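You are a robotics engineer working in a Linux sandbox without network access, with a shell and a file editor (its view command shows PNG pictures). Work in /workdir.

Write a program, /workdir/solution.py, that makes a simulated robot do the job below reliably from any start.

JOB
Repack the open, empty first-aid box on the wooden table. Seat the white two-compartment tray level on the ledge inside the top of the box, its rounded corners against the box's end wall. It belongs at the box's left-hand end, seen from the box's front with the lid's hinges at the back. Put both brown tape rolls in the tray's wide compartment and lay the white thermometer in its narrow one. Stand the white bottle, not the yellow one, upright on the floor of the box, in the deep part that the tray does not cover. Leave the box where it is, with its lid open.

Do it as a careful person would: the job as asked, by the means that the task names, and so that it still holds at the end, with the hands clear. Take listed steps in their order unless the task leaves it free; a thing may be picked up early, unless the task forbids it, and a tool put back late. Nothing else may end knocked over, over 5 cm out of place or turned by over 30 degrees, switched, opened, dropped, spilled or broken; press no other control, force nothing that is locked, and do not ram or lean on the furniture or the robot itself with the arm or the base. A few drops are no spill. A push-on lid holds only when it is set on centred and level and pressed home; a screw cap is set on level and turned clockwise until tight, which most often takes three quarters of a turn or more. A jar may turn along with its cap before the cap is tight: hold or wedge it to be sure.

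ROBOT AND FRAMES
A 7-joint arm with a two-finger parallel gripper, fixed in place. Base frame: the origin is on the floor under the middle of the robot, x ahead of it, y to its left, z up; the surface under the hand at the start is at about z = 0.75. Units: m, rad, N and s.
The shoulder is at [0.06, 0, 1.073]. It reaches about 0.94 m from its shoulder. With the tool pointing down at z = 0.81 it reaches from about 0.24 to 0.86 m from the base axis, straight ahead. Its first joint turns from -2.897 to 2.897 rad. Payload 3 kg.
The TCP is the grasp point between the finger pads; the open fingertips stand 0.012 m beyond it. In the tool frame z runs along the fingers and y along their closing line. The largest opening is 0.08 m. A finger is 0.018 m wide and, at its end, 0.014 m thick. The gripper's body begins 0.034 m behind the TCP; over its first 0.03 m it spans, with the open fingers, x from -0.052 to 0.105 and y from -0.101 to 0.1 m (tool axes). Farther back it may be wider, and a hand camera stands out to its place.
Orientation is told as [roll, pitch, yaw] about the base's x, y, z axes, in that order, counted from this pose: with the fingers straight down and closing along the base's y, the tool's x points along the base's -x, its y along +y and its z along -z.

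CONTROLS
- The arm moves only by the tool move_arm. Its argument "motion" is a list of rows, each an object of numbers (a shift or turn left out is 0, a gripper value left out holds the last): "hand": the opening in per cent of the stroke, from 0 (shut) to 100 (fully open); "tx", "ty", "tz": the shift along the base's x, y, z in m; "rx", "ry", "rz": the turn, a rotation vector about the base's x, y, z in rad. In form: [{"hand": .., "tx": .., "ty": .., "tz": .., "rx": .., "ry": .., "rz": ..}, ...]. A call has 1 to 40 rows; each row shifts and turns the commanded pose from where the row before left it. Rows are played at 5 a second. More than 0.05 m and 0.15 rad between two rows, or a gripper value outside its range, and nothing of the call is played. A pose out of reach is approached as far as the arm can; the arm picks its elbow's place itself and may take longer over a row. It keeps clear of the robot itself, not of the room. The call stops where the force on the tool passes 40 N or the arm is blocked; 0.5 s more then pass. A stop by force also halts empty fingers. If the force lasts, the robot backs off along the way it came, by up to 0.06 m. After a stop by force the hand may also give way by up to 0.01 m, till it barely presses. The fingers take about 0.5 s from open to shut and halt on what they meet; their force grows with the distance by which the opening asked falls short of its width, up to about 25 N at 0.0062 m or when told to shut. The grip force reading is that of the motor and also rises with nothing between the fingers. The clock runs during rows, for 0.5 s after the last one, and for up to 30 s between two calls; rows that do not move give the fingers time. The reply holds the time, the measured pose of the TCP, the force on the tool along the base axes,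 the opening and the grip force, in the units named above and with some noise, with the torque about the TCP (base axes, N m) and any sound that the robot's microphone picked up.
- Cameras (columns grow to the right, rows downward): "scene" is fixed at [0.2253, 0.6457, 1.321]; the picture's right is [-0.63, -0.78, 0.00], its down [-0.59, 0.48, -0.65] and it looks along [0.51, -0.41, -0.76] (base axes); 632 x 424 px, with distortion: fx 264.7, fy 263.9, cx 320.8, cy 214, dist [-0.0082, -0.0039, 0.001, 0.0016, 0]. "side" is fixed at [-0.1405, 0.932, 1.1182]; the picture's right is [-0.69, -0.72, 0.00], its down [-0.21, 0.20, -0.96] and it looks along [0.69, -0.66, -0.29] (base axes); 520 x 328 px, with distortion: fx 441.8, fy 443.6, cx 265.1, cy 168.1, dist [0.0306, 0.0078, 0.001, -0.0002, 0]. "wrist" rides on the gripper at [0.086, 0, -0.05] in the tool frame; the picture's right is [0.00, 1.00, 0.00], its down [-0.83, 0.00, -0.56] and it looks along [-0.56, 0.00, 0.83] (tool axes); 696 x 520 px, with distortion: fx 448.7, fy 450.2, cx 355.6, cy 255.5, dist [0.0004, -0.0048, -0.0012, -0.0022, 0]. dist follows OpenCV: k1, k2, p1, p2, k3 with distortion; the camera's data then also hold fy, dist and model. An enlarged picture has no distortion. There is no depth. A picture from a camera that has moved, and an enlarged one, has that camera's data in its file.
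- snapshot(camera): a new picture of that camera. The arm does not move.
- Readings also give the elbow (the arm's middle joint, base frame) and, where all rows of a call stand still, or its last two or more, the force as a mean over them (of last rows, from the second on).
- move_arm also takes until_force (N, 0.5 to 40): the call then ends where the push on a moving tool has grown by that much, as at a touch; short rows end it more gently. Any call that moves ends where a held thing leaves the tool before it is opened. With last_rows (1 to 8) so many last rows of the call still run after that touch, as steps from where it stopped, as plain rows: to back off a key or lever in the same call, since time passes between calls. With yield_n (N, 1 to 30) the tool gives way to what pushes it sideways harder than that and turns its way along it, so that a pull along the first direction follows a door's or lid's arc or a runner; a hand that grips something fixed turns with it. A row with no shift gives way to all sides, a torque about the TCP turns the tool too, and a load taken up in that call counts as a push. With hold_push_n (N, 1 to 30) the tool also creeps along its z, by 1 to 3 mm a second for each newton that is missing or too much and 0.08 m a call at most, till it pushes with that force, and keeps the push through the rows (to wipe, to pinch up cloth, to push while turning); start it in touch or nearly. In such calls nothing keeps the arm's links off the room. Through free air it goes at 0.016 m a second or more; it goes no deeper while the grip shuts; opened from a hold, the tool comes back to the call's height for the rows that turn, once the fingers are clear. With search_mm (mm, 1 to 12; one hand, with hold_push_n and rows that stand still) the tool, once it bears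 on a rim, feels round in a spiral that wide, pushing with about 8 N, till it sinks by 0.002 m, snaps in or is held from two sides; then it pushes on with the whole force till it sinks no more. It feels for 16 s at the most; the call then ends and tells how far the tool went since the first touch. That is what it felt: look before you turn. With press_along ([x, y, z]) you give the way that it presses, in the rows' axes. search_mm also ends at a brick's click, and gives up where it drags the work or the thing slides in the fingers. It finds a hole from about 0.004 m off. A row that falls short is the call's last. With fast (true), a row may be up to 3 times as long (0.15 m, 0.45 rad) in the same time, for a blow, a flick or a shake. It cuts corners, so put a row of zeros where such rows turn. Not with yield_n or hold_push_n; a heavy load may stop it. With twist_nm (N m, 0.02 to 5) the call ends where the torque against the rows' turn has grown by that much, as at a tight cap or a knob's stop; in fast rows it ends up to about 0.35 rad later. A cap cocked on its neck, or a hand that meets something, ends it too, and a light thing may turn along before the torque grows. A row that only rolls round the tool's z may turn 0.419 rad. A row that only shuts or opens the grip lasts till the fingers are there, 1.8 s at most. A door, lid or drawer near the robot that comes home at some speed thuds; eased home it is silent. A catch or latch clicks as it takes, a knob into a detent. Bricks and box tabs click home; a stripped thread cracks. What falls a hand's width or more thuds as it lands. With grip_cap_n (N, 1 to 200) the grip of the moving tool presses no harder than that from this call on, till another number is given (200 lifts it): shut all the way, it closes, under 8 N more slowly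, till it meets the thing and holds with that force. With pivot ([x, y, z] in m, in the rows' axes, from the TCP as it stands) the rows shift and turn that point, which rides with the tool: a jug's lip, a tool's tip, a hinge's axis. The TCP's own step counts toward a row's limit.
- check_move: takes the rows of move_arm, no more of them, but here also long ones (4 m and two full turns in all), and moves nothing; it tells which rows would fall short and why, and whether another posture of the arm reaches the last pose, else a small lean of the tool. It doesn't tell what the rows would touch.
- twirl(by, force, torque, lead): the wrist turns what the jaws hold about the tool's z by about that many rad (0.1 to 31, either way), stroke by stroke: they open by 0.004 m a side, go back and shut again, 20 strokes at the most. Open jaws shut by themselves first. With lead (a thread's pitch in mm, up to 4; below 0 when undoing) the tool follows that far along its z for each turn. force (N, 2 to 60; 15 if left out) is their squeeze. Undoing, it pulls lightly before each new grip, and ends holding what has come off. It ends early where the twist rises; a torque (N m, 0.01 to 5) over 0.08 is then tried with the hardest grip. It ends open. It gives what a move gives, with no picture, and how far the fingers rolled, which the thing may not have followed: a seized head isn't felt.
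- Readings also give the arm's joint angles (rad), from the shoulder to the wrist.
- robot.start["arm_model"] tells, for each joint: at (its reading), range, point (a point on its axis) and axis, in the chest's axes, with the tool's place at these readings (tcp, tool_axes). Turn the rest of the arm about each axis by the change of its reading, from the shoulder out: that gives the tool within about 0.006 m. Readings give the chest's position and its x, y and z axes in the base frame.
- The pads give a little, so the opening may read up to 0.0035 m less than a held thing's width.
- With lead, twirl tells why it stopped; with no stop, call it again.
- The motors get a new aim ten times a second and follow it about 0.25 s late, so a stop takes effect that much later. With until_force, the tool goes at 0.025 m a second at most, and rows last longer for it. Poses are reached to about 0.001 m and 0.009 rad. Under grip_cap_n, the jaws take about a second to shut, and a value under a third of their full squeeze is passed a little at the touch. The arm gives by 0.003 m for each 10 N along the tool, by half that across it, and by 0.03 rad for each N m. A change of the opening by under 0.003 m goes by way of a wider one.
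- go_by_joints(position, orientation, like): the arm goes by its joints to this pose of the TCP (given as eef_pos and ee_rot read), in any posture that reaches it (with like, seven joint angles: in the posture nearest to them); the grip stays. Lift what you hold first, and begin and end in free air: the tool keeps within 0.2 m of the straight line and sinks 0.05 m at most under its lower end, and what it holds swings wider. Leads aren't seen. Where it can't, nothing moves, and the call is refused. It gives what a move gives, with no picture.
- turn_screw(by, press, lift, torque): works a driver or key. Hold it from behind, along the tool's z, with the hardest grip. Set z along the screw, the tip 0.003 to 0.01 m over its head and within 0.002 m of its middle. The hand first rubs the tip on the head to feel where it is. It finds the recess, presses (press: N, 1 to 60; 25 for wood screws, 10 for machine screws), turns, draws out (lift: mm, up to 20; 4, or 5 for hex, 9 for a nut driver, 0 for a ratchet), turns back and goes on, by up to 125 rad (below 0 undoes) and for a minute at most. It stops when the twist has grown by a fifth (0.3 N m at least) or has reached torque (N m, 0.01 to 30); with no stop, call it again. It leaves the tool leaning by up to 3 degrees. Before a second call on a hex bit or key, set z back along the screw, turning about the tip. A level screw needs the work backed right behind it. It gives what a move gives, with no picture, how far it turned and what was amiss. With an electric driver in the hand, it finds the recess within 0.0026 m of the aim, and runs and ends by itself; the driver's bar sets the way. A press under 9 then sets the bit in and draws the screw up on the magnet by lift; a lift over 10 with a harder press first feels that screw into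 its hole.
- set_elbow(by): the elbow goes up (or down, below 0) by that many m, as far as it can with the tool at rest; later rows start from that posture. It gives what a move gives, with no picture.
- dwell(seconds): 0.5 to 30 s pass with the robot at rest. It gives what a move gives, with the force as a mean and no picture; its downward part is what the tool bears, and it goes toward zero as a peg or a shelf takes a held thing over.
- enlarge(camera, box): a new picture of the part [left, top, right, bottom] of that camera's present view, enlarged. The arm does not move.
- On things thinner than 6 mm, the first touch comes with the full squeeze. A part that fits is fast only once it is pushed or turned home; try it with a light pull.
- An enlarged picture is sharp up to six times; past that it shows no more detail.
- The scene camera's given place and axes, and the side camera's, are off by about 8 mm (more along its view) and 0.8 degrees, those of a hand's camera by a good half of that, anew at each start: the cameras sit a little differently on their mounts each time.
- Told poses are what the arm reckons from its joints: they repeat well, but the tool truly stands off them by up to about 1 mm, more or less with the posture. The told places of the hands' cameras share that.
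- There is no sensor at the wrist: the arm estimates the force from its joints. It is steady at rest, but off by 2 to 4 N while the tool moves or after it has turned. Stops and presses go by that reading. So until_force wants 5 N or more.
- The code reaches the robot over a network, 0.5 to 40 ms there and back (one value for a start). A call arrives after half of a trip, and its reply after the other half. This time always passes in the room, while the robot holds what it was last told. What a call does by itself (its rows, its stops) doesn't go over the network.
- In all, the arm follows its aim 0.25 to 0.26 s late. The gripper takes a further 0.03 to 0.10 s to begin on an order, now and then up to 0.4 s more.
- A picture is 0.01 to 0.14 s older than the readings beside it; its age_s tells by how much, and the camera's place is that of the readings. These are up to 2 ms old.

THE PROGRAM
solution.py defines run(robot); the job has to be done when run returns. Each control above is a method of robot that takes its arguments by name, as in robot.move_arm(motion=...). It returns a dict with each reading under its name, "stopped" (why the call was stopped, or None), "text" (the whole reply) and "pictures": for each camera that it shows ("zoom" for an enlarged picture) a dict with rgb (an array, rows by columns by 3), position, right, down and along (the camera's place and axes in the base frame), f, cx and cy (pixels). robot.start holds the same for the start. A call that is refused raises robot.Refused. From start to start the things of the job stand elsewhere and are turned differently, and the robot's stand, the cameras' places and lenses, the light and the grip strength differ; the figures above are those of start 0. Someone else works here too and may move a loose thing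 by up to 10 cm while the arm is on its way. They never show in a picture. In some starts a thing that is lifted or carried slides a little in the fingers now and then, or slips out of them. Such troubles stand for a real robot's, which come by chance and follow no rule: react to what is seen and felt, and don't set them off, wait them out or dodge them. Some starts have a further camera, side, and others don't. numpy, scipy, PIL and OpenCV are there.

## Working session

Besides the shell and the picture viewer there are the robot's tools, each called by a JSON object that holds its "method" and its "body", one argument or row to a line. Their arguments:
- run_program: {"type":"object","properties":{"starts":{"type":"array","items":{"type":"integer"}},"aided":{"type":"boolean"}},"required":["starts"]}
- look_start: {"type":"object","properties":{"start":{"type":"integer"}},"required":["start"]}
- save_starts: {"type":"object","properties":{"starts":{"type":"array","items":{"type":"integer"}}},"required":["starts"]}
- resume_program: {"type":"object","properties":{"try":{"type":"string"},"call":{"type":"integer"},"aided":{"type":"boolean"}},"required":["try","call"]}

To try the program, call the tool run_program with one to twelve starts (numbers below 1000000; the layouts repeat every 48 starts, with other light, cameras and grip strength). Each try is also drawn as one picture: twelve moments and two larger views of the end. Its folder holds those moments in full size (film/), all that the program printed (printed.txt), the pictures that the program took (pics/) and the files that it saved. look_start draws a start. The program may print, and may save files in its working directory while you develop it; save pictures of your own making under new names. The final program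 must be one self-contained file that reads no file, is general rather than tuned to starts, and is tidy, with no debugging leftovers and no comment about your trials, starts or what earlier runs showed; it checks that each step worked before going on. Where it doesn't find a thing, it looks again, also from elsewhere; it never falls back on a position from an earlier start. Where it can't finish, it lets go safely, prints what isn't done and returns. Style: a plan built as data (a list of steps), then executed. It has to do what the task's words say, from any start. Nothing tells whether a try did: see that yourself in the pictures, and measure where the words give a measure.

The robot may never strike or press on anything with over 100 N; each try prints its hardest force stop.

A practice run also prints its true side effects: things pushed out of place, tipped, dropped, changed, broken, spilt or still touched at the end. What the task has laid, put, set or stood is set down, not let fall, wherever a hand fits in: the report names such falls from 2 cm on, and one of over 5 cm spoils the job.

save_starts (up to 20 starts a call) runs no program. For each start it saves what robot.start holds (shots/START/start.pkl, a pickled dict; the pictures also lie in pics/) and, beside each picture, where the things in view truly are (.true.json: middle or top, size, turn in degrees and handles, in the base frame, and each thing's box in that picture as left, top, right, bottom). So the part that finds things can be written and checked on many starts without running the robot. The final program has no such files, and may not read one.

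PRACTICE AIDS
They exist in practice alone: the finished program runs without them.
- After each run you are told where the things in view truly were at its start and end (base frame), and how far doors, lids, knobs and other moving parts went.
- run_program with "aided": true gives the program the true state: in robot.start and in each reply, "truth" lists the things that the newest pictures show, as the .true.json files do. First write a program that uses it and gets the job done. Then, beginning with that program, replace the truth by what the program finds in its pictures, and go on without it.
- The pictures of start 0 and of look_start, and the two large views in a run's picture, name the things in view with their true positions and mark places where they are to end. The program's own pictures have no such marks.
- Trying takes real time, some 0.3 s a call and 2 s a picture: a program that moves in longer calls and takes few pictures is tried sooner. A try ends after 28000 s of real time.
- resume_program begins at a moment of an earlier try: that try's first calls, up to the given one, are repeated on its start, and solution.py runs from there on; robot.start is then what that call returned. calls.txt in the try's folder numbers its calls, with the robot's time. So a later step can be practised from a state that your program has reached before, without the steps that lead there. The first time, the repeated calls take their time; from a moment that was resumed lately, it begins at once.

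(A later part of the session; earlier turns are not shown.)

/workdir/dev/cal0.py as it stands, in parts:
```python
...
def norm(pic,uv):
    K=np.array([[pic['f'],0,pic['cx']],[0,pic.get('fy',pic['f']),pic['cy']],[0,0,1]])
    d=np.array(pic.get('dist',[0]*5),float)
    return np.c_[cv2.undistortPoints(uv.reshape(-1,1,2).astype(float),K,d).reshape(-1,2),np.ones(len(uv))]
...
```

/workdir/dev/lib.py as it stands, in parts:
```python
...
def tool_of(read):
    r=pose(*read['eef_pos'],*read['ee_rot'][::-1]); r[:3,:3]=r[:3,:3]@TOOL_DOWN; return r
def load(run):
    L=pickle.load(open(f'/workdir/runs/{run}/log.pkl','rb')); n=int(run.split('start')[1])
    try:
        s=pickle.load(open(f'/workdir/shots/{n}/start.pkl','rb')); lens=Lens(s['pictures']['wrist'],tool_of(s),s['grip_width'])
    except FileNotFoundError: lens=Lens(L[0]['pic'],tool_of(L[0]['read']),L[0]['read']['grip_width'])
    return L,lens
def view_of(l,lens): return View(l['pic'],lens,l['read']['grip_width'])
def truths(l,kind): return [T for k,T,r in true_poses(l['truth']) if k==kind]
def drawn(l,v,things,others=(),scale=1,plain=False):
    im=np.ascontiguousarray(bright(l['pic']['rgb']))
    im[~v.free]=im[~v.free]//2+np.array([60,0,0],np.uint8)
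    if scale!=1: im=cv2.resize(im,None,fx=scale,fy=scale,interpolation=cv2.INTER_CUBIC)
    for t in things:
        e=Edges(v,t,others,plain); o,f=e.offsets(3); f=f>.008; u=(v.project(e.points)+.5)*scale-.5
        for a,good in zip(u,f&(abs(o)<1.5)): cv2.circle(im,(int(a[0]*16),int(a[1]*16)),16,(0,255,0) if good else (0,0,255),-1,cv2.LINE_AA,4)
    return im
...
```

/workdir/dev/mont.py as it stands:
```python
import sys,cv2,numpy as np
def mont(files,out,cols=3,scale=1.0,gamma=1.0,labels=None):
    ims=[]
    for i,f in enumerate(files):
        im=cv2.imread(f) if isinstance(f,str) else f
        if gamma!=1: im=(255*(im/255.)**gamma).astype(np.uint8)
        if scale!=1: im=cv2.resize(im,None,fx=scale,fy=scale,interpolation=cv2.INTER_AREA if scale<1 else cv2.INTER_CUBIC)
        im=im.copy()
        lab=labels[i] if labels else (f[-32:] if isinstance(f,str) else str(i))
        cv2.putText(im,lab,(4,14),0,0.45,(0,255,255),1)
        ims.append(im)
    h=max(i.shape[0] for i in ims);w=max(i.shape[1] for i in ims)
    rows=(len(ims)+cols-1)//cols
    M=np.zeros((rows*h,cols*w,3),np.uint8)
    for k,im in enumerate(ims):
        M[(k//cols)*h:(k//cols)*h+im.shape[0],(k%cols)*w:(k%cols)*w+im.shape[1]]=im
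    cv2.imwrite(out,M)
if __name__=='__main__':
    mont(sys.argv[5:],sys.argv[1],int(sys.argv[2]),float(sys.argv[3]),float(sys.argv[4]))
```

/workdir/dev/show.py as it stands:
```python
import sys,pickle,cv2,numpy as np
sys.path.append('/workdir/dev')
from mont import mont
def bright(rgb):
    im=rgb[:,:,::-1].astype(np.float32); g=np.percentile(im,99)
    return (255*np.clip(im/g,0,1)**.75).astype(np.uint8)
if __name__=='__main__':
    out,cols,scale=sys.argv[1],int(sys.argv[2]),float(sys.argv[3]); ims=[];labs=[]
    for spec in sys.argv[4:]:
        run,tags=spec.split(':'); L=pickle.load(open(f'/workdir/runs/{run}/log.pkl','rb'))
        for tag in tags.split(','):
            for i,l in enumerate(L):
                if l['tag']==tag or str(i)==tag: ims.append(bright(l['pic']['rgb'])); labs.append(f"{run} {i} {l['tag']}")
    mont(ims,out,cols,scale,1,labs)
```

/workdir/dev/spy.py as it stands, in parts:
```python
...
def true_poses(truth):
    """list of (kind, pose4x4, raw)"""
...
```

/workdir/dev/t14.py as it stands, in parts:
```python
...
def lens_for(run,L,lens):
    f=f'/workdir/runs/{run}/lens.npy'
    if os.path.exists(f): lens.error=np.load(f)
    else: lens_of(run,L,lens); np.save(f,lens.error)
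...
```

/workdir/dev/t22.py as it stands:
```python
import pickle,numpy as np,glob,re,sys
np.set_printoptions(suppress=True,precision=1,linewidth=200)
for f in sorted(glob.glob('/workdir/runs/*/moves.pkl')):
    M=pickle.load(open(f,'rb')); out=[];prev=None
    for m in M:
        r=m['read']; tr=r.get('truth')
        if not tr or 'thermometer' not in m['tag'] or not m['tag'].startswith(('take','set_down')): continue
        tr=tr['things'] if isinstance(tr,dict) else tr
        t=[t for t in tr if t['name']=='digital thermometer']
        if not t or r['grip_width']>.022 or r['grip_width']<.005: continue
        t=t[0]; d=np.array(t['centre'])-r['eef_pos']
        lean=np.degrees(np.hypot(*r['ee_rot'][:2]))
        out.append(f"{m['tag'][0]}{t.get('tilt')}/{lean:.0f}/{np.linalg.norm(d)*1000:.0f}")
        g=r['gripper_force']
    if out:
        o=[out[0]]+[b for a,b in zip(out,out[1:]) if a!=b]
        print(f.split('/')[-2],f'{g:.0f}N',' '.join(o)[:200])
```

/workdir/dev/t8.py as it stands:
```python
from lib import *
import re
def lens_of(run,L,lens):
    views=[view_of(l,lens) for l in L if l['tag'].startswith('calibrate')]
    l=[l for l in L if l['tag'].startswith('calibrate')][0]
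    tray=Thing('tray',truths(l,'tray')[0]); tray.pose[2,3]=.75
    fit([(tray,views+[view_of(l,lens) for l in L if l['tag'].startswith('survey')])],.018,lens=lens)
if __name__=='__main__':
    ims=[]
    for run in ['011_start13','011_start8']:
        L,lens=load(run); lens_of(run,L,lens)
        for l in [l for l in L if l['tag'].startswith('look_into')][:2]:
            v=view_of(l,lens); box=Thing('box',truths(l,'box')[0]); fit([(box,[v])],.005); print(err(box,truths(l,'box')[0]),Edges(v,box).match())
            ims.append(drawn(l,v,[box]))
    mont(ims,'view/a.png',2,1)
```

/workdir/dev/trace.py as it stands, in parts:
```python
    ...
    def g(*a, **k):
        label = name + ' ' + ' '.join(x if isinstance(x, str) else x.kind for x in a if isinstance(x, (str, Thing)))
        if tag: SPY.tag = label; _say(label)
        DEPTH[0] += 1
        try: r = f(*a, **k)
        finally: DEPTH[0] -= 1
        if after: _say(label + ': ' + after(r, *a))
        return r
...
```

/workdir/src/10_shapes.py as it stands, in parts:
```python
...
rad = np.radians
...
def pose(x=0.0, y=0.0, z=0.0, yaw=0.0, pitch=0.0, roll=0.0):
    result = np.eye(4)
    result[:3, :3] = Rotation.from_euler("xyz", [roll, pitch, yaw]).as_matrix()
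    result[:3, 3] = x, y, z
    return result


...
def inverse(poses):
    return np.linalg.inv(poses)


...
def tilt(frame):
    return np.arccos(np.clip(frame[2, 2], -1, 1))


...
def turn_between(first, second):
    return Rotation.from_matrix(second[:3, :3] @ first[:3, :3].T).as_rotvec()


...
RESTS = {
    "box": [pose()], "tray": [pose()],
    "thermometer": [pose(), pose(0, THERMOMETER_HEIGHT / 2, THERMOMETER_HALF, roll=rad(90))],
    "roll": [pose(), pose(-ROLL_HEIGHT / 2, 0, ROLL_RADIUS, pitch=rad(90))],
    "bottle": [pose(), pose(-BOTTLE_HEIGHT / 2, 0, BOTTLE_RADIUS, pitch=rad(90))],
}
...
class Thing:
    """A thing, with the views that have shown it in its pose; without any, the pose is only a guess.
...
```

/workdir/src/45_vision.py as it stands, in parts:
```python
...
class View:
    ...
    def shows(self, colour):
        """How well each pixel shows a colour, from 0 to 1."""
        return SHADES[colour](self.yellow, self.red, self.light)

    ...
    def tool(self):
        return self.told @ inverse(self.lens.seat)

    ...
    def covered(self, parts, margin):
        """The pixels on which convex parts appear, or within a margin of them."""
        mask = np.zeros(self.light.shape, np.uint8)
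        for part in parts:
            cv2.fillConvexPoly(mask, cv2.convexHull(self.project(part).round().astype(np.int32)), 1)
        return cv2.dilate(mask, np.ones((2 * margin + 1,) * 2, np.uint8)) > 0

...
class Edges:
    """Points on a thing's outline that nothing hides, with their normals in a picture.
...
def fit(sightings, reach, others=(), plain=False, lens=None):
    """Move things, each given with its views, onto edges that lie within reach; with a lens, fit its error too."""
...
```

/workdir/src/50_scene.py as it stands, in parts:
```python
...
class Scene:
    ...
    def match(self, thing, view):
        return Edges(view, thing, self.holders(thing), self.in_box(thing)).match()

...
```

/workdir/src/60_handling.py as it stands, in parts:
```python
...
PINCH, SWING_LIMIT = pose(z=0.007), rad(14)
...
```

```bash
cd /workdir && python3 dev/t22.py | grep ^024; for n in 53 55 50; do echo "=== $n"; awk '/best_move thermometer/{f=1} f' runs/024_start$n/notes.txt | sed 's/; the commanded pose.*force=/ F=/; s/  */ /g' | cut -c1-170 | head -62; done
```

```text
024_start48 22N t0/0/38 s19/20/40 s21/21/40 s21/21/39 t0/0/38 t0/0/39 s21/21/39 s21/21/40 s21/21/39 s21/21/40
024_start49 40N t0/8/40 s25/13/35 s24/13/32
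024_start50 28N t0/0/39 t0/0/40 s27/21/35 t0/0/40 s21/21/40 t0/0/39 t0/0/40 t0/0/41 t90/0/36 s90/21/37 s90/21/38 s90/21/37
024_start52 27N t0/0/41 s1/1/41 s26/21/38 s23/21/38
024_start53 20N t0/8/46 t0/8/47
024_start54 38N t0/0/40 s21/21/40 s21/21/41 s21/21/40 s21/21/41 s21/21/40
024_start55 20N t0/0/40 t0/0/41 s11/11/41 s23/21/40 t0/0/40 t178/0/39 s154/21/38 s154/21/37 s151/21/36 s152/21/36 s157/21/33
024_start57 42N t0/0/41 t3/0/39 s12/10/39 s23/21/38 s23/21/39 t0/0/41 s21/21/41 t0/0/40 t0/8/42 s21/13/42 s21/13/41
=== 53
 74 141s p17 best_move thermometer: grip [-46. 0. 14.3] z [ 0.1 -0. -1. ] goal [77.8 25.5 83.6]
 74 141s p17 approach thermometer
 74 141s p17 best_move thermometer: grip [-46. 0. 14.3] z [ 0.1 -0. -1. ] goal [77.8 25.5 83.6]
 77 147s p18 sight thermometer thermometer: True match 0.86 n 2 err [0.9 0.2 0.5] yaw 0.5 tilt 0/0
 77 147s p18 best_move thermometer: grip [-46. 0. 14.3] z [ 0.1 -0. -1. ] goal [77.8 25.5 83.6]
 77 147s p18 take thermometer
 83 151s p19 unmoved? match 0.89/0.51 shift 0.8 n 141 err [0.9 0.2 0.5] yaw 0.5 tilt 0/0
 85 155s p19 feel_down : left -0.5 w 35.9
 87 156s p20 unmoved? match 0.90/0.43 shift 1.4 n 198 err [0.9 0.2 0.5] yaw 0.5 tilt 0/0
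 88 157s p20 way_out : [0. 0. 0.]
 89 159s p20 set_down thermometer
 89 159s p20 CHAOS loosen at [78.4 24.4 93.5]
 [call 90 t=161.2] stopped=stopped in row 9: the held thing left the tool F=[2.6, 0.3, 0.8] ['heard: thud']
 93 164s p20 put_back thermometer
 93 164s p20 let_go thermometer
Setback: the arm was held up (out of reach).
 95 166s p20 search thermometer
Setback: the arm was held up (out of reach).
 96 168s p20 search thermometer
Setback: the arm was held up (out of reach).
 97 169s p20 search thermometer
Setback: the arm was held up (out of reach).
 98 170s p20 search thermometer
Setback: the arm was held up (out of reach).
 99 170s p20 search thermometer
Setback: the arm was held up (out of reach).
 100 171s p20 search thermometer
Setback: the arm was held up (out of reach).
 101 172s p20 search thermometer
Setback: the arm was held up (out of reach).
 102 173s p20 search thermometer
Setback: the arm was held up (out of reach).
 103 173s p20 search thermometer
Setback: the arm was held up (out of reach).
 104 174s p20 search thermometer
Setback: the arm was held up (out of reach).
 105 175s p20 search thermometer
Setback: the arm was held up (out of reach).
 106 176s p20 search thermometer
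Setback: the arm was held up (out of reach).
 107 176s p20 search thermometer
Setback: the arm was held up (out of reach).
 108 177s p20 search thermometer
Setback: the arm was held up (out of reach).
 109 178s p20 search thermometer
Setback: the arm was held up (out of reach).
 110 179s p20 search thermometer
Setback: the arm was held up (out of reach).
 111 180s p20 search thermometer
Setback: the arm was held up (out of reach).
 112 180s p20 search thermometer
Setback: the arm was held up (out of reach).
 113 181s p20 search thermometer
Setback: the arm was held up (out of reach).
 114 182s p20 search thermometer
Setback: the arm was held up (out of reach).
 115 183s p20 search thermometer
Setback: the arm was held up (out of reach).
 116 183s p20 search thermometer
Setback: the arm was held up (out of reach).
 117 184s p20 search thermometer
Setback: the arm was held up (out of reach).
=== 55
 62 112s p16 best_move thermometer: grip [-40. 0. 13.2] z [ 0. 0. -1.] goal [77.8 25.4 83.9]
 62 112s p16 approach thermometer
 62 112s p16 best_move thermometer: grip [-40. 0. 13.2] z [ 0. 0. -1.] goal [77.8 25.4 83.9]
 65 117s p17 sight thermometer thermometer: True match 0.98 n 2 err [ 0.9 -0. 0.5] yaw -0.4 tilt 0/0
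 65 117s p17 best_move thermometer: grip [-40. 0. 13.2] z [ 0. 0. -1.] goal [77.8 25.4 83.9]
 65 117s p17 take thermometer
 68 119s p18 unmoved? match 0.98/0.59 shift 0.3 n 149 err [ 0.9 -0. 0.5] yaw -0.4 tilt 0/0
 70 123s p18 feel_down : left 0.3 w 35.8
 72 124s p19 unmoved? match 0.93/0.49 shift 1.3 n 86 err [ 0.9 -0. 0.5] yaw -0.4 tilt 0/0
 73 125s p19 way_out : [0. 0. 0.]
 74 126s p19 set_down thermometer
 74 126s p19 CHAOS loosen at [53.9 33.2 90.1]
 80 136s p20 put_back thermometer
 82 146s p20 let_go thermometer
Setback: the thermometer has turned in the fingers.
 84 149s p20 search thermometer
 87 152s p21 sight thermometer thermometer: True match 0.97 n 1 err [0.5 0.2 0.5] yaw -0.3 tilt 0/0
 87 152s p21 best_move thermometer: grip [-40. 0. 13.2] z [ 0. 0. -1.] goal [77.8 25.4 83.9]
 87 152s p21 approach thermometer
 87 152s p21 best_move thermometer: grip [-40. 0. 13.2] z [ 0. 0. -1.] goal [77.8 25.4 83.9]
 90 155s p22 sight thermometer thermometer: True match 0.97 n 2 err [0.5 0.2 0.5] yaw -0.3 tilt 0/0
 90 155s p22 best_move thermometer: grip [-40. 0. 13.2] z [ 0. 0. -1.] goal [77.8 25.4 83.9]
 90 155s p22 take thermometer
 94 158s p23 unmoved? match 0.97/0.58 shift 0.4 n 148 err [0.5 0.2 0.5] yaw -0.3 tilt 0/0
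 96 161s p23 feel_down : left -0.4 w 36.0
 98 162s p24 unmoved? match 0.96/0.49 shift 1.8 n 84 err [0.5 0.2 0.5] yaw -0.3 tilt 0/0
 99 163s p24 way_out : [0. 0. 0.]
 100 165s p24 set_down thermometer
 [call 101 t=165.7] stopped=stopped in row 1: the held thing left the tool F=[2.3, 1.0, -0.1] []
 101 166s p24 put_back thermometer
 101 166s p24 let_go thermometer
Setback: the arm was held up (stopped in row 1: the held thing left the tool; the commanded pose is now the measured one).
 103 168s p24 search thermometer
 106 170s p25 sight thermometer thermometer: True match 0.97 n 1 err [ 0. 0.5 -0.5] yaw -0.6 tilt 0/178
 106 170s p25 best_move thermometer: grip [-40. 0. 13.2] z [ 0. 0. -1.] goal [77.8 25.4 83.9]
 106 170s p25 approach thermometer
 106 170s p25 best_move thermometer: grip [-40. 0. 13.2] z [ 0. 0. -1.] goal [77.8 25.4 83.9]
 109 173s p26 sight thermometer thermometer: True match 0.89 n 2 err [ 1. 0.3 -0.5] yaw -0.0 tilt 0/178
 109 173s p26 best_move thermometer: grip [-40. 0. 13.2] z [ 0. 0. -1.] goal [77.8 25.4 83.9]
 109 173s p26 take thermometer
 113 176s p27 unmoved? match 0.91/0.54 shift 0.9 n 149 err [ 1. 0.3 -0.5] yaw -0.0 tilt 0/178
 115 180s p27 feel_down : left 0.5 w 36.0
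 117 181s p28 unmoved? match 0.77/0.45 shift 2.8 n 87 err [ 1. 0.3 -0.5] yaw -0.0 tilt 0/178
 118 182s p28 way_out : [0. 0. 0.]
 119 184s p28 set_down thermometer
 125 195s p29 feel_down : left 0.9 w 19.0
 125 195s p29 let_go thermometer
 127 197s p29 look_into_box 
 130 207s p30 sight box box: True match 0.82 n 1 err [-0.2 -0.4 0. ] yaw -0.0 tilt 0/None
 130 207s p30 sight tray tray: True match 0.80 n 1 err [-0.7 -0.8 -0.5] yaw -0.2 tilt 0/0
 130 207s p30 sight thermometer thermometer: True match 0.96 n 1 err [ -3.6 -1.1 -13.5] yaw 0.8 tilt 0/165
 130 207s p30 seat off [-0.1 -0.4 -0. ] yaw -0.1
The box is packed.
cpu 30 rss 219
=== 50
 69 133s p16 best_move thermometer: None
 69 133s p16 make_room thermometer
 69 133s p16 best_move thermometer: None
 69 133s p16 best_move thermometer: None
 69 133s p16 best_move thermometer: grip [-40. 0. 13.2] z [ 0. 0. -1.] goal [77.9 25.4 83.9]
 69 133s p16 best_move thermometer: None
 69 133s p16 best_move bottle: grip [ 0. 0. 105.] z [ 0. 0. -1.] goal [24.4 46.8 75. ]
 69 133s p16 approach bottle
 69 133s p16 best_move bottle: grip [ 0. 0. 105.] z [ 0. 0. -1.] goal [24.4 46.8 75. ]
 72 140s p17 sight bottle bottle: True match 0.67 n 2 err [-0.4 -0.1 2. ] tilt 0/0
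 72 140s p17 best_move bottle: grip [ 0. 0. 105.] z [ 0. 0. -1.] goal [24.4 46.8 75. ]
 72 140s p17 take bottle
 76 144s p18 unmoved? match 0.77/0.40 shift 0.3 n 155 err [-0.4 -0.1 2. ] tilt 0/0
 78 147s p18 feel_down : left -0.3 w 49.5
 80 148s p19 unmoved? match 0.77/0.33 shift 0.4 n 179 err [-0.4 -0.1 2. ] tilt 0/0
 81 150s p19 way_out : [0. 0. 0.]
 82 151s p19 set_down bottle
 [call 86 t=157.9] stopped=stopped in row 10: the force on the tool changed by as much as was asked F=[2.2, -1.5, 0.4] []
 86 158s p19 feel_down : left 1.9 w 25.3
 86 158s p19 let_go bottle
 88 162s p19 search bottle
 91 166s p20 sight bottle bottle: True match 0.97 n 1 err [-0.1 -0.4 2. ] tilt 0/0
 91 166s p20 best_move thermometer: grip [-40. 0. 13.2] z [ 0. 0. -1.] goal [77.9 25.4 83.9]
 91 166s p20 approach thermometer
 91 166s p20 best_move thermometer: grip [-40. 0. 13.2] z [ 0. 0. -1.] goal [77.9 25.4 83.9]
 94 169s p21 sight thermometer thermometer: True match 0.98 n 2 err [1.7 0.3 0.5] yaw 0.3 tilt 0/0
 94 169s p21 best_move thermometer: grip [-40. 0. 13.2] z [ 0. 0. -1.] goal [77.9 25.4 83.9]
 94 169s p21 take thermometer
 100 174s p22 unmoved? match 0.97/0.59 shift 0.4 n 148 err [1.7 0.3 0.5] yaw 0.3 tilt 0/0
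 102 177s p22 feel_down : left 0.3 w 36.2
 104 178s p23 unmoved? match 0.82/0.49 shift 0.9 n 107 err [1.7 0.3 0.5] yaw 0.3 tilt 0/0
 105 180s p23 way_out : [0. 0. 0.]
 106 181s p23 set_down thermometer
 106 181s p23 CHAOS loosen at [75.1 23.4 93.6]
 112 189s p24 put_back thermometer
 114 199s p24 let_go thermometer
Setback: the thermometer has turned in the fingers.
 116 203s p24 search thermometer
 119 206s p25 sight thermometer thermometer: True match 0.97 n 1 err [0.2 0.1 0.5] yaw 0.5 tilt 0/0
 119 206s p25 best_move thermometer: grip [-40. 0. 13.2] z [ 0. 0. -1.] goal [77.9 25.4 83.9]
 119 206s p25 approach thermometer
 119 206s p25 best_move thermometer: grip [-40. 0. 13.2] z [ 0. 0. -1.] goal [77.9 25.4 83.9]
 122 208s p26 sight thermometer thermometer: True match 0.97 n 2 err [0.8 0.5 0.5] yaw 0.4 tilt 0/0
 122 208s p26 best_move thermometer: grip [-40. 0. 13.2] z [ 0. 0. -1.] goal [77.9 25.4 83.9]
 122 208s p26 take thermometer
 128 213s p27 unmoved? match 0.99/0.58 shift 0.5 n 149 err [0.8 0.5 0.5] yaw 0.4 tilt 0/0
 130 217s p27 feel_down : left 0.4 w 36.0
 132 218s p28 unmoved? match 0.80/0.49 shift 1.0 n 108 err [0.8 0.5 0.5] yaw 0.4 tilt 0/0
 133 219s p28 way_out : [0. 0. 0.]
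 134 220s p28 set_down thermometer
 137 226s p29 put_back thermometer
 139 236s p29 let_go thermometer
Setback: the thermometer has turned in the fingers.
 141 238s p29 search thermometer
 144 241s p30 sight thermometer thermometer: True match 0.97 n 1 err [ 0.5 -0.2 0.5] yaw -0.2 tilt 0/0
 144 241s p30 best_move thermometer: grip [-40. 0. 13.2] z [ 0. 0. -1.] goal [77.9 25.4 83.9]
 144 241s p30 approach thermometer
 144 241s p30 best_move thermometer: grip [-40. 0. 13.2] z [ 0. 0. -1.] goal [77.9 25.4 83.9]
 147 244s p31 sight thermometer thermometer: True match 0.98 n 2 err [0.6 0. 0.5] yaw -0.3 tilt 0/0
 147 244s p31 best_move thermometer: grip [-40. 0. 13.2] z [ 0. 0. -1.] goal [77.9 25.4 83.9]
 147 244s p31 take thermometer
 151 247s p32 unmoved? match 0.98/0.59 shift 0.4 n 149 err [0.6 0. 0.5] yaw -0.3 tilt 0/0
```

```bash
cd /workdir && python3 - <<'PYEOF'
import pickle,sys
sys.path.append('dev')
from show import bright
from mont import mont
ims=[];labs=[]
for n in (48,49,50,52,54,55,57):
    L=pickle.load(open(f'runs/024_start{n}/log.pkl','rb'))
    for i,l in enumerate(L):
        if l['tag']=='set_down thermometer':
            tr=l['truth']; tr=tr['things'] if isinstance(tr,dict) else tr
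            t=[t for t in tr if t['name']=='digital thermometer']
            ims.append(bright(l['pic']['rgb'])); labs.append(f"{n} p{i} tilt {t[0].get('tilt') if t else None}")
mont(ims,'view/a.png',4,.46,1,labs); print(len(ims))
PYEOF
python3 - <<'PYEOF'
import pickle,numpy as np
np.set_printoptions(suppress=True,precision=3,linewidth=200)
M=pickle.load(open('/workdir/runs/024_start53/moves.pkl','rb'))
for m in M:
    if 88<=m['call']<=98:
        r=m['read']; print(m['call'],m['tag'],m['name'],np.array(r['eef_pos']),np.array(r['ee_rot']),'q',np.array(r['joint angles']),r['stopped'],[l for l in r['text'].split('\n') if 'reach' in l or 'short' in l])
PYEOF
```

```text
13
88 take thermometer move_arm [0.362 0.402 0.764] [0.002 0.139 1.098] q [ 0.674  0.529  0.229  2.246 -0.283  0.534  0.037] None []
89 take thermometer move_arm [0.362 0.401 0.864] [0.002 0.141 1.098] q [ 0.611  0.283  0.314  2.286 -0.164  0.733 -0.049] None []
90 set_down thermometer move_arm [0.557 0.279 0.913] [ 0.    -0.112  0.347] q [ 0.417  0.248  0.096  2.227 -0.077  0.559  0.223] stopped in row 9: the held thing left the tool; the commanded pose is now the measured one []
91 set_down thermometer move_arm [0.556 0.28  0.913] [ 0.    -0.111  0.352] q [ 0.417  0.248  0.096  2.227 -0.079  0.56   0.222] None []
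92 set_down thermometer move_arm [0.556 0.28  0.913] [ 0.    -0.111  0.352] q [ 0.417  0.248  0.096  2.227 -0.079  0.56   0.222] None []
93 set_down thermometer move_arm [0.588 0.29  0.913] [ 0.    -0.108  0.355] q [ 0.414  0.328  0.093  2.101 -0.082  0.607  0.209] None []
94 let_go thermometer move_arm [0.588 0.29  0.913] [ 0.    -0.11   0.352] q [ 0.414  0.326  0.093  2.105 -0.082  0.606  0.211] None []
95 let_go thermometer move_arm [0.587 0.29  0.983] [ 0.    -0.11   0.352] q [ 0.405  0.208  0.105  2.068 -0.058  0.759  0.194] None []
96 search thermometer move_arm [0.46  0.259 1.021] [0.    0.002 0.592] q [ 0.421 -0.152  0.152  2.379  0.028  0.915 -0.038] None []
97 search thermometer move_arm [0.46  0.259 1.021] [0.    0.005 0.588] q [ 0.421 -0.15   0.15   2.375  0.028  0.92  -0.037] None []
98 search thermometer move_arm [0.46  0.259 1.021] [0.    0.005 0.588] q [ 0.421 -0.15   0.152  2.375  0.028  0.92  -0.037] None []
```

View /workdir/view/a.png

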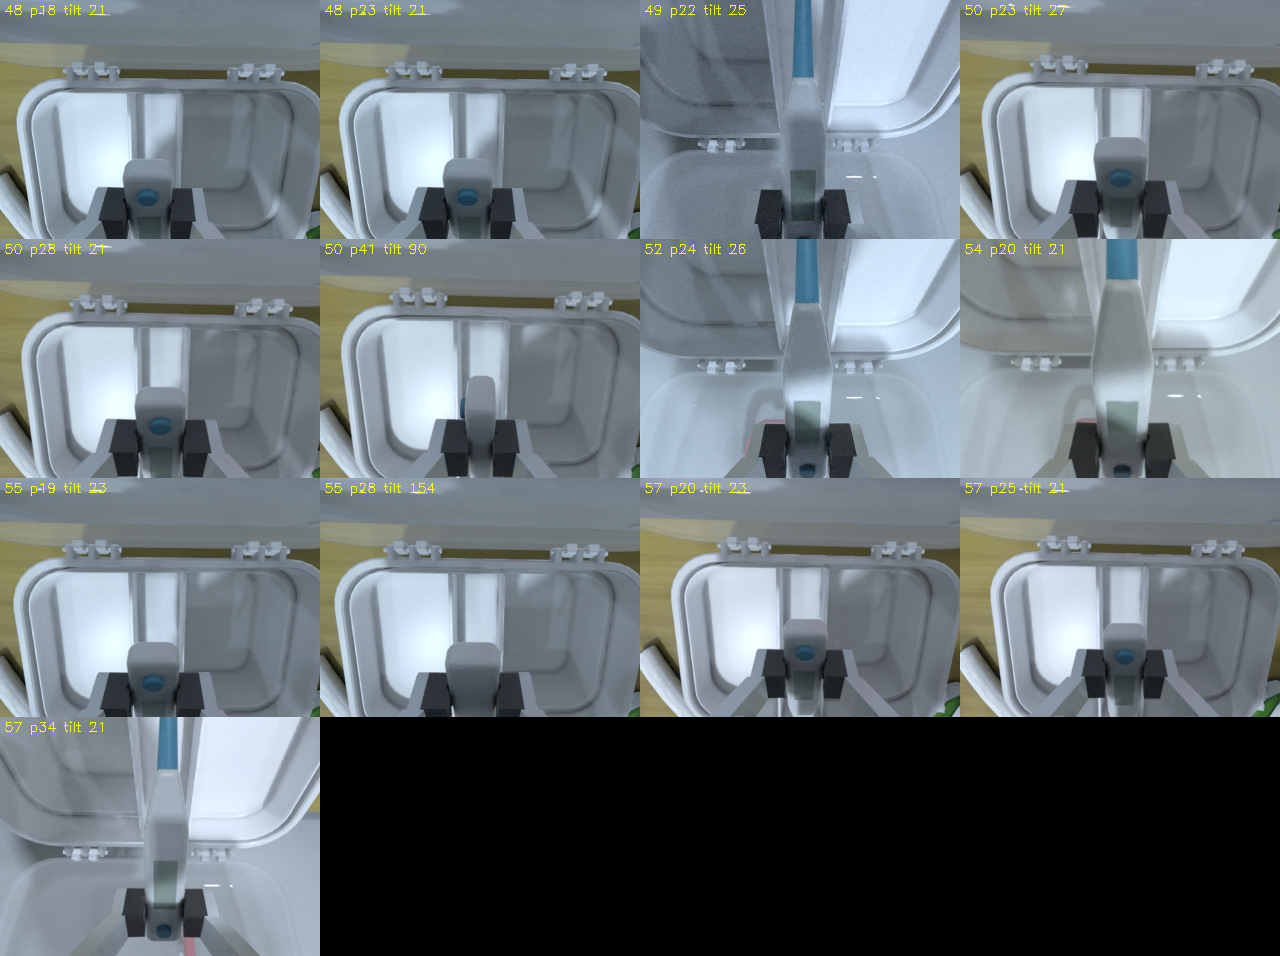

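```bash
cd /workdir/dev && cat t14.py | head -20; cat > t24.py <<'PYEOF'
from t14 import *
ims=[];labs=[]
for run in sys.argv[1:]:
  for d in sorted(glob.glob(f'/workdir/runs/{run}*')):
    run_=d.split('/')[-1]; L,lens=load(run_); lens_for(run_,L,lens); notes=open(d+'/notes.txt').read().split('\n')
    for i,l in enumerate(L):
        if l['tag']!='set_down thermometer': continue
        v=view_of(l,lens); prev=L[i-1]; T=truths(prev,'thermometer')[0]; r0=[r for k,_,r in true_poses(prev['truth']) if k=='thermometer'][0]
        T[2,3]=.75
        if 60<r0['tilt']<120: T=pose(*r0['centre'][:2],.75,rad(r0['yaw']))@RESTS['thermometer'][1]
        held=inverse(tool_of(prev['read']))@T; tool=tool_of(l['read'])
        r=[r for k,_,r in true_poses(l['truth']) if k=='thermometer'][0]
        out=[]
        for sw in (0,15,30,60):
            sg=np.sign(held[0,0]); g=Thing('thermometer',tool@PINCH@pose(pitch=sg*rad(sw))@inverse(PINCH)@held,askew=True); t=replace(g); fit([(t,[v])],.006)
            out.append(f"{sw}: m{Edges(v,t).match():.2f} n{len(Edges(v,t).points)} turn {np.degrees(np.linalg.norm(turn_between(t.pose,g.pose))):.0f} d {(inverse(g.pose)[:3,:3]@(t.middle-g.middle))*1000}")
            if sw==0: ims.append(drawn(l,v,[t])); labs.append(f'{run_} {i}'); true=inverse(g.pose)[:3,:3]@(r['centre']-g.middle)*1000
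        print(run_,i,'flip',held[0,0]<0,'true d',true,' | '.join(out))
mont(ims,'/workdir/view/a.png',4,.46,1,labs)
PYEOF
python3 t24.py 024
```

```text
from lib import *
from t8 import lens_of
import os
def lens_for(run,L,lens):
    f=f'/workdir/runs/{run}/lens.npy'
    if os.path.exists(f): lens.error=np.load(f)
    else: lens_of(run,L,lens); np.save(f,lens.error)
if __name__=='__main__':
  kind=sys.argv[1]; rows=[]
  for f in sorted(sum((glob.glob(f'/workdir/runs/{a}*/log.pkl') for a in sys.argv[2:]),[])):
    run=f.split('/')[-2]; L,lens=load(run); lens_for(run,L,lens)
    for i,l in enumerate(L):
        if l['tag'].startswith(('held','take')): continue
        v=view_of(l,lens); tr=[(T,r) for k,T,r in true_poses(l['truth']) if k==kind and r['tilt']<5 and T[2,3]<.7515]
        if not tr and i%4: continue
        found=find(v,kind); good=0; bad=max([s for s,t in found if not any(np.linalg.norm(t.middle-r['centre'])<.03 for k,T,r in true_poses(l['truth']) if k==kind)],default=0)
        if bad>.4: print('false',run,i,round(bad,2))
        for T,r in tr:
            t=Thing(kind,T); t.pose[2,3]=.75
            if v.at(v.free,v.project(t.points)).mean()<.98: continue
024_start48 18 flip True true d [0.  0.5 0.3] 0: m0.89 n30 turn 2 d [ 2.2 -0.8  2.1] | 15: m0.27 n64 turn 24 d [ 0.5  9.7 -8.1] | 30: m0.59 n12 turn 5 d [18.9  3.   5. ] | 60: m0.67 n29 turn 9 d [12.   2.9 17. ]
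024_start48 23 flip True true d [ 2.   0.4 -0. ] 0: m0.79 n35 turn 3 d [3.2 1.1 3.8] | 15: m0.67 n44 turn 27 d [  2.3  -2.8 -21.2] | 30: m0.64 n62 turn 52 d [ -0.6  -5.8 -35.9] | 60: m0.42 n37 turn 23 d [  5.2 -15.7   9.5]
024_start49 22 flip False true d [-6.5  0.5 -3.5] 0: m0.89 n162 turn 12 d [-4.7  1.  -6.5] | 15: m0.81 n159 turn 8 d [ -1.8   0.8 -17.1] | 30: m0.80 n227 turn 21 d [-3.6  1.3 -1.1] | 60: m0.74 n87 turn 6 d [-63.5  -1.5   7.8]
024_start50 23 flip True true d [-6.5  0.8 -5.5] 0: m0.72 n88 turn 12 d [ -5.2   4.2 -10.9] | 15: m0.90 n47 turn 1 d [-3.6  0.3  7. ] | 30: m0.92 n48 turn 6 d [-2.1 -0.9  8.2] | 60: m0.94 n49 turn 29 d [-1.4  0.3 -7.8]
024_start50 28 flip True true d [-0.3  0.9 -0.3] 0: m0.75 n50 turn 7 d [-1.1  5.  -0.2] | 15: m0.85 n41 turn 5 d [ 1.7 -2.7  2.9] | 30: m0.31 n23 turn 3 d [ 29.4   8.7 -13. ] | 60: m0.79 n14 turn 1 d [14.1  1.8  2.3]
024_start50 41 flip True true d [-0. -5. -1.] 0: m0.70 n65 turn 22 d [ -6.7 -14.5   0.8] | 15: m0.59 n39 turn 18 d [-7.4 10.8 -5.3] | 30: m0.83 n50 turn 31 d [-7.4 52.4 11.4] | 60: m0.26 n7 turn 11 d [27.9 -8.   8.2]
024_start52 24 flip False true d [-3.8  0.2 -4.7] 0: m0.82 n152 turn 6 d [-6.5  0.4 -7.4] | 15: m0.95 n144 turn 31 d [-12.7   0.4 -15.7] | 30: m0.55 n302 turn 23 d [-5.1  7.3  5.4] | 60: m0.81 n76 turn 6 d [-31.3   5.7   3.2]
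024_start54 20 flip False true d [ 0.7  0.6 -0.3] 0: m0.93 n170 turn 14 d [-1.3  0.7 -0.3] | 15: m0.96 n155 turn 21 d [ -5.6   0.6 -12. ] | 30: m0.35 n142 turn 46 d [-16.8   1.3   6.2] | 60: m0.81 n67 turn 7 d [-24.4   7.8   5.2]
024_start55 19 flip True true d [-0.7  0.4 -1.6] 0: m0.61 n16 turn 17 d [  1.4 -11.8   4.6] | 15: m0.37 n19 turn 12 d [12.3  8.   1.5] | 30: m0.88 n36 turn 23 d [ 0.5 -6.5  8.8] | 60: m0.42 n35 turn 25 d [ 4.4 -4.5 -8.3]
024_start55 28 flip True true d [-3.  -0.4 -2.3] 0: m0.81 n37 turn 7 d [-4.6  4.8  4. ] | 15: m0.81 n36 turn 4 d [-1.5 -0.8  6.4] | 30: m0.58 n33 turn 11 d [3.  4.2 0.1] | 60: m0.24 n30 turn 15 d [ 17.9 -15.1  11.3]
024_start57 20 flip True true d [-1.5 -0.1 -1.7] 0: m0.72 n70 turn 10 d [-6.1  2.  -3.8] | 15: m0.86 n33 turn 8 d [-2.6  2.6  7.4] | 30: m0.85 n37 turn 13 d [-0.8  2.8  8.6] | 60: m0.88 n31 turn 15 d [ 6.7 -0.7  9.7]
024_start57 25 flip True true d [ 1.4 -0.5 -0.4] 0: m0.87 n39 turn 4 d [-3.3  0.6  2.7] | 15: m0.86 n40 turn 9 d [-2.1 -2.5  2.3] | 30: m0.63 n33 turn 7 d [19.3  1.9 -7.4] | 60: m0.89 n36 turn 20 d [ 8.8 -3.  10. ]
024_start57 34 flip False true d [ 0.5  0.8 -0.3] 0: m0.90 n131 turn 30 d [-3.9  0.8 -7.6] | 15: m0.89 n131 turn 34 d [ -7.6   0.8 -16.5] | 30: m0.87 n132 turn 42 d [-13.6   0.8 -23.1] | 60: m0.62 n73 turn 4 d [-36.8  -3.6   7.3]
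```

```bash
cd /workdir/dev && cat > t25.py <<'PYEOF'
from t14 import *
from scipy.ndimage import gaussian_filter1d
for run in sys.argv[1:]:
  for d in sorted(glob.glob(f'/workdir/runs/{run}*')):
    run_=d.split('/')[-1]; L,lens=load(run_); lens_for(run_,L,lens)
    for i,l in enumerate(L):
        if l['tag']!='set_down thermometer': continue
        v=view_of(l,lens); prev=L[i-1]; v0=view_of(prev,lens); T=truths(prev,'thermometer')[0]; r0=[r for k,_,r in true_poses(prev['truth']) if k=='thermometer'][0]
        T[2,3]=.75
        if 60<r0['tilt']<120: T=pose(*r0['centre'][:2],.75,rad(r0['yaw']))@RESTS['thermometer'][1]
        held=inverse(tool_of(prev['read']))@T; tool=tool_of(l['read'])
        r=[r for k,_,r in true_poses(l['truth']) if k=='thermometer'][0]
        g=Thing('thermometer',tool@held); true=inverse(g.pose)[:3,:3]@(r['centre']-g.middle)*1000
        mask=v0.covered(Thing('thermometer',T).parts,25)
        P=[gaussian_filter1d((x.shows('blue')*mask).sum(1),30) for x in (v0,v)]
        print(run_,i,'flip',held[0,0]<0,'true d',true,'tilt',r['tilt'],round(np.degrees(tilt(g.pose))),'area',[int(p.sum()) for p in P],'ratio %.2f'%((np.minimum(*P).sum()+100)/(np.maximum(*P).sum()+100)))
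PYEOF
python3 t25.py 024
```

```text
024_start48 18 flip True true d [0.  0.5 0.3] tilt 21 21 area [1404, 1529] ratio 0.92
024_start48 23 flip True true d [ 2.   0.4 -0. ] tilt 21 21 area [1414, 1535] ratio 0.92
024_start49 22 flip False true d [-6.5  0.5 -3.5] tilt 25 21 area [7619, 7353] ratio 0.74
024_start50 23 flip True true d [-6.5  0.8 -5.5] tilt 27 21 area [1536, 1617] ratio 0.60
024_start50 28 flip True true d [-0.3  0.9 -0.3] tilt 21 21 area [1506, 1586] ratio 0.95
024_start50 41 flip True true d [-0. -5. -1.] tilt 90 90 area [402, 380] ratio 0.95
024_start52 24 flip False true d [-3.8  0.2 -4.7] tilt 26 21 area [7993, 7689] ratio 0.84
024_start54 20 flip False true d [ 0.7  0.6 -0.3] tilt 21 21 area [6505, 6344] ratio 0.97
024_start55 19 flip True true d [-0.7  0.4 -1.6] tilt 23 21 area [1545, 1591] ratio 0.97
024_start55 28 flip True true d [-3.  -0.4 -2.3] tilt 154 21 area [0, 5] ratio 0.95
024_start57 20 flip True true d [-1.5 -0.1 -1.7] tilt 23 21 area [1074, 1152] ratio 0.84
024_start57 25 flip True true d [ 1.4 -0.5 -0.4] tilt 21 21 area [1096, 1175] ratio 0.94
024_start57 34 flip False true d [ 0.5  0.8 -0.3] tilt 21 21 area [5455, 5353] ratio 0.98
```

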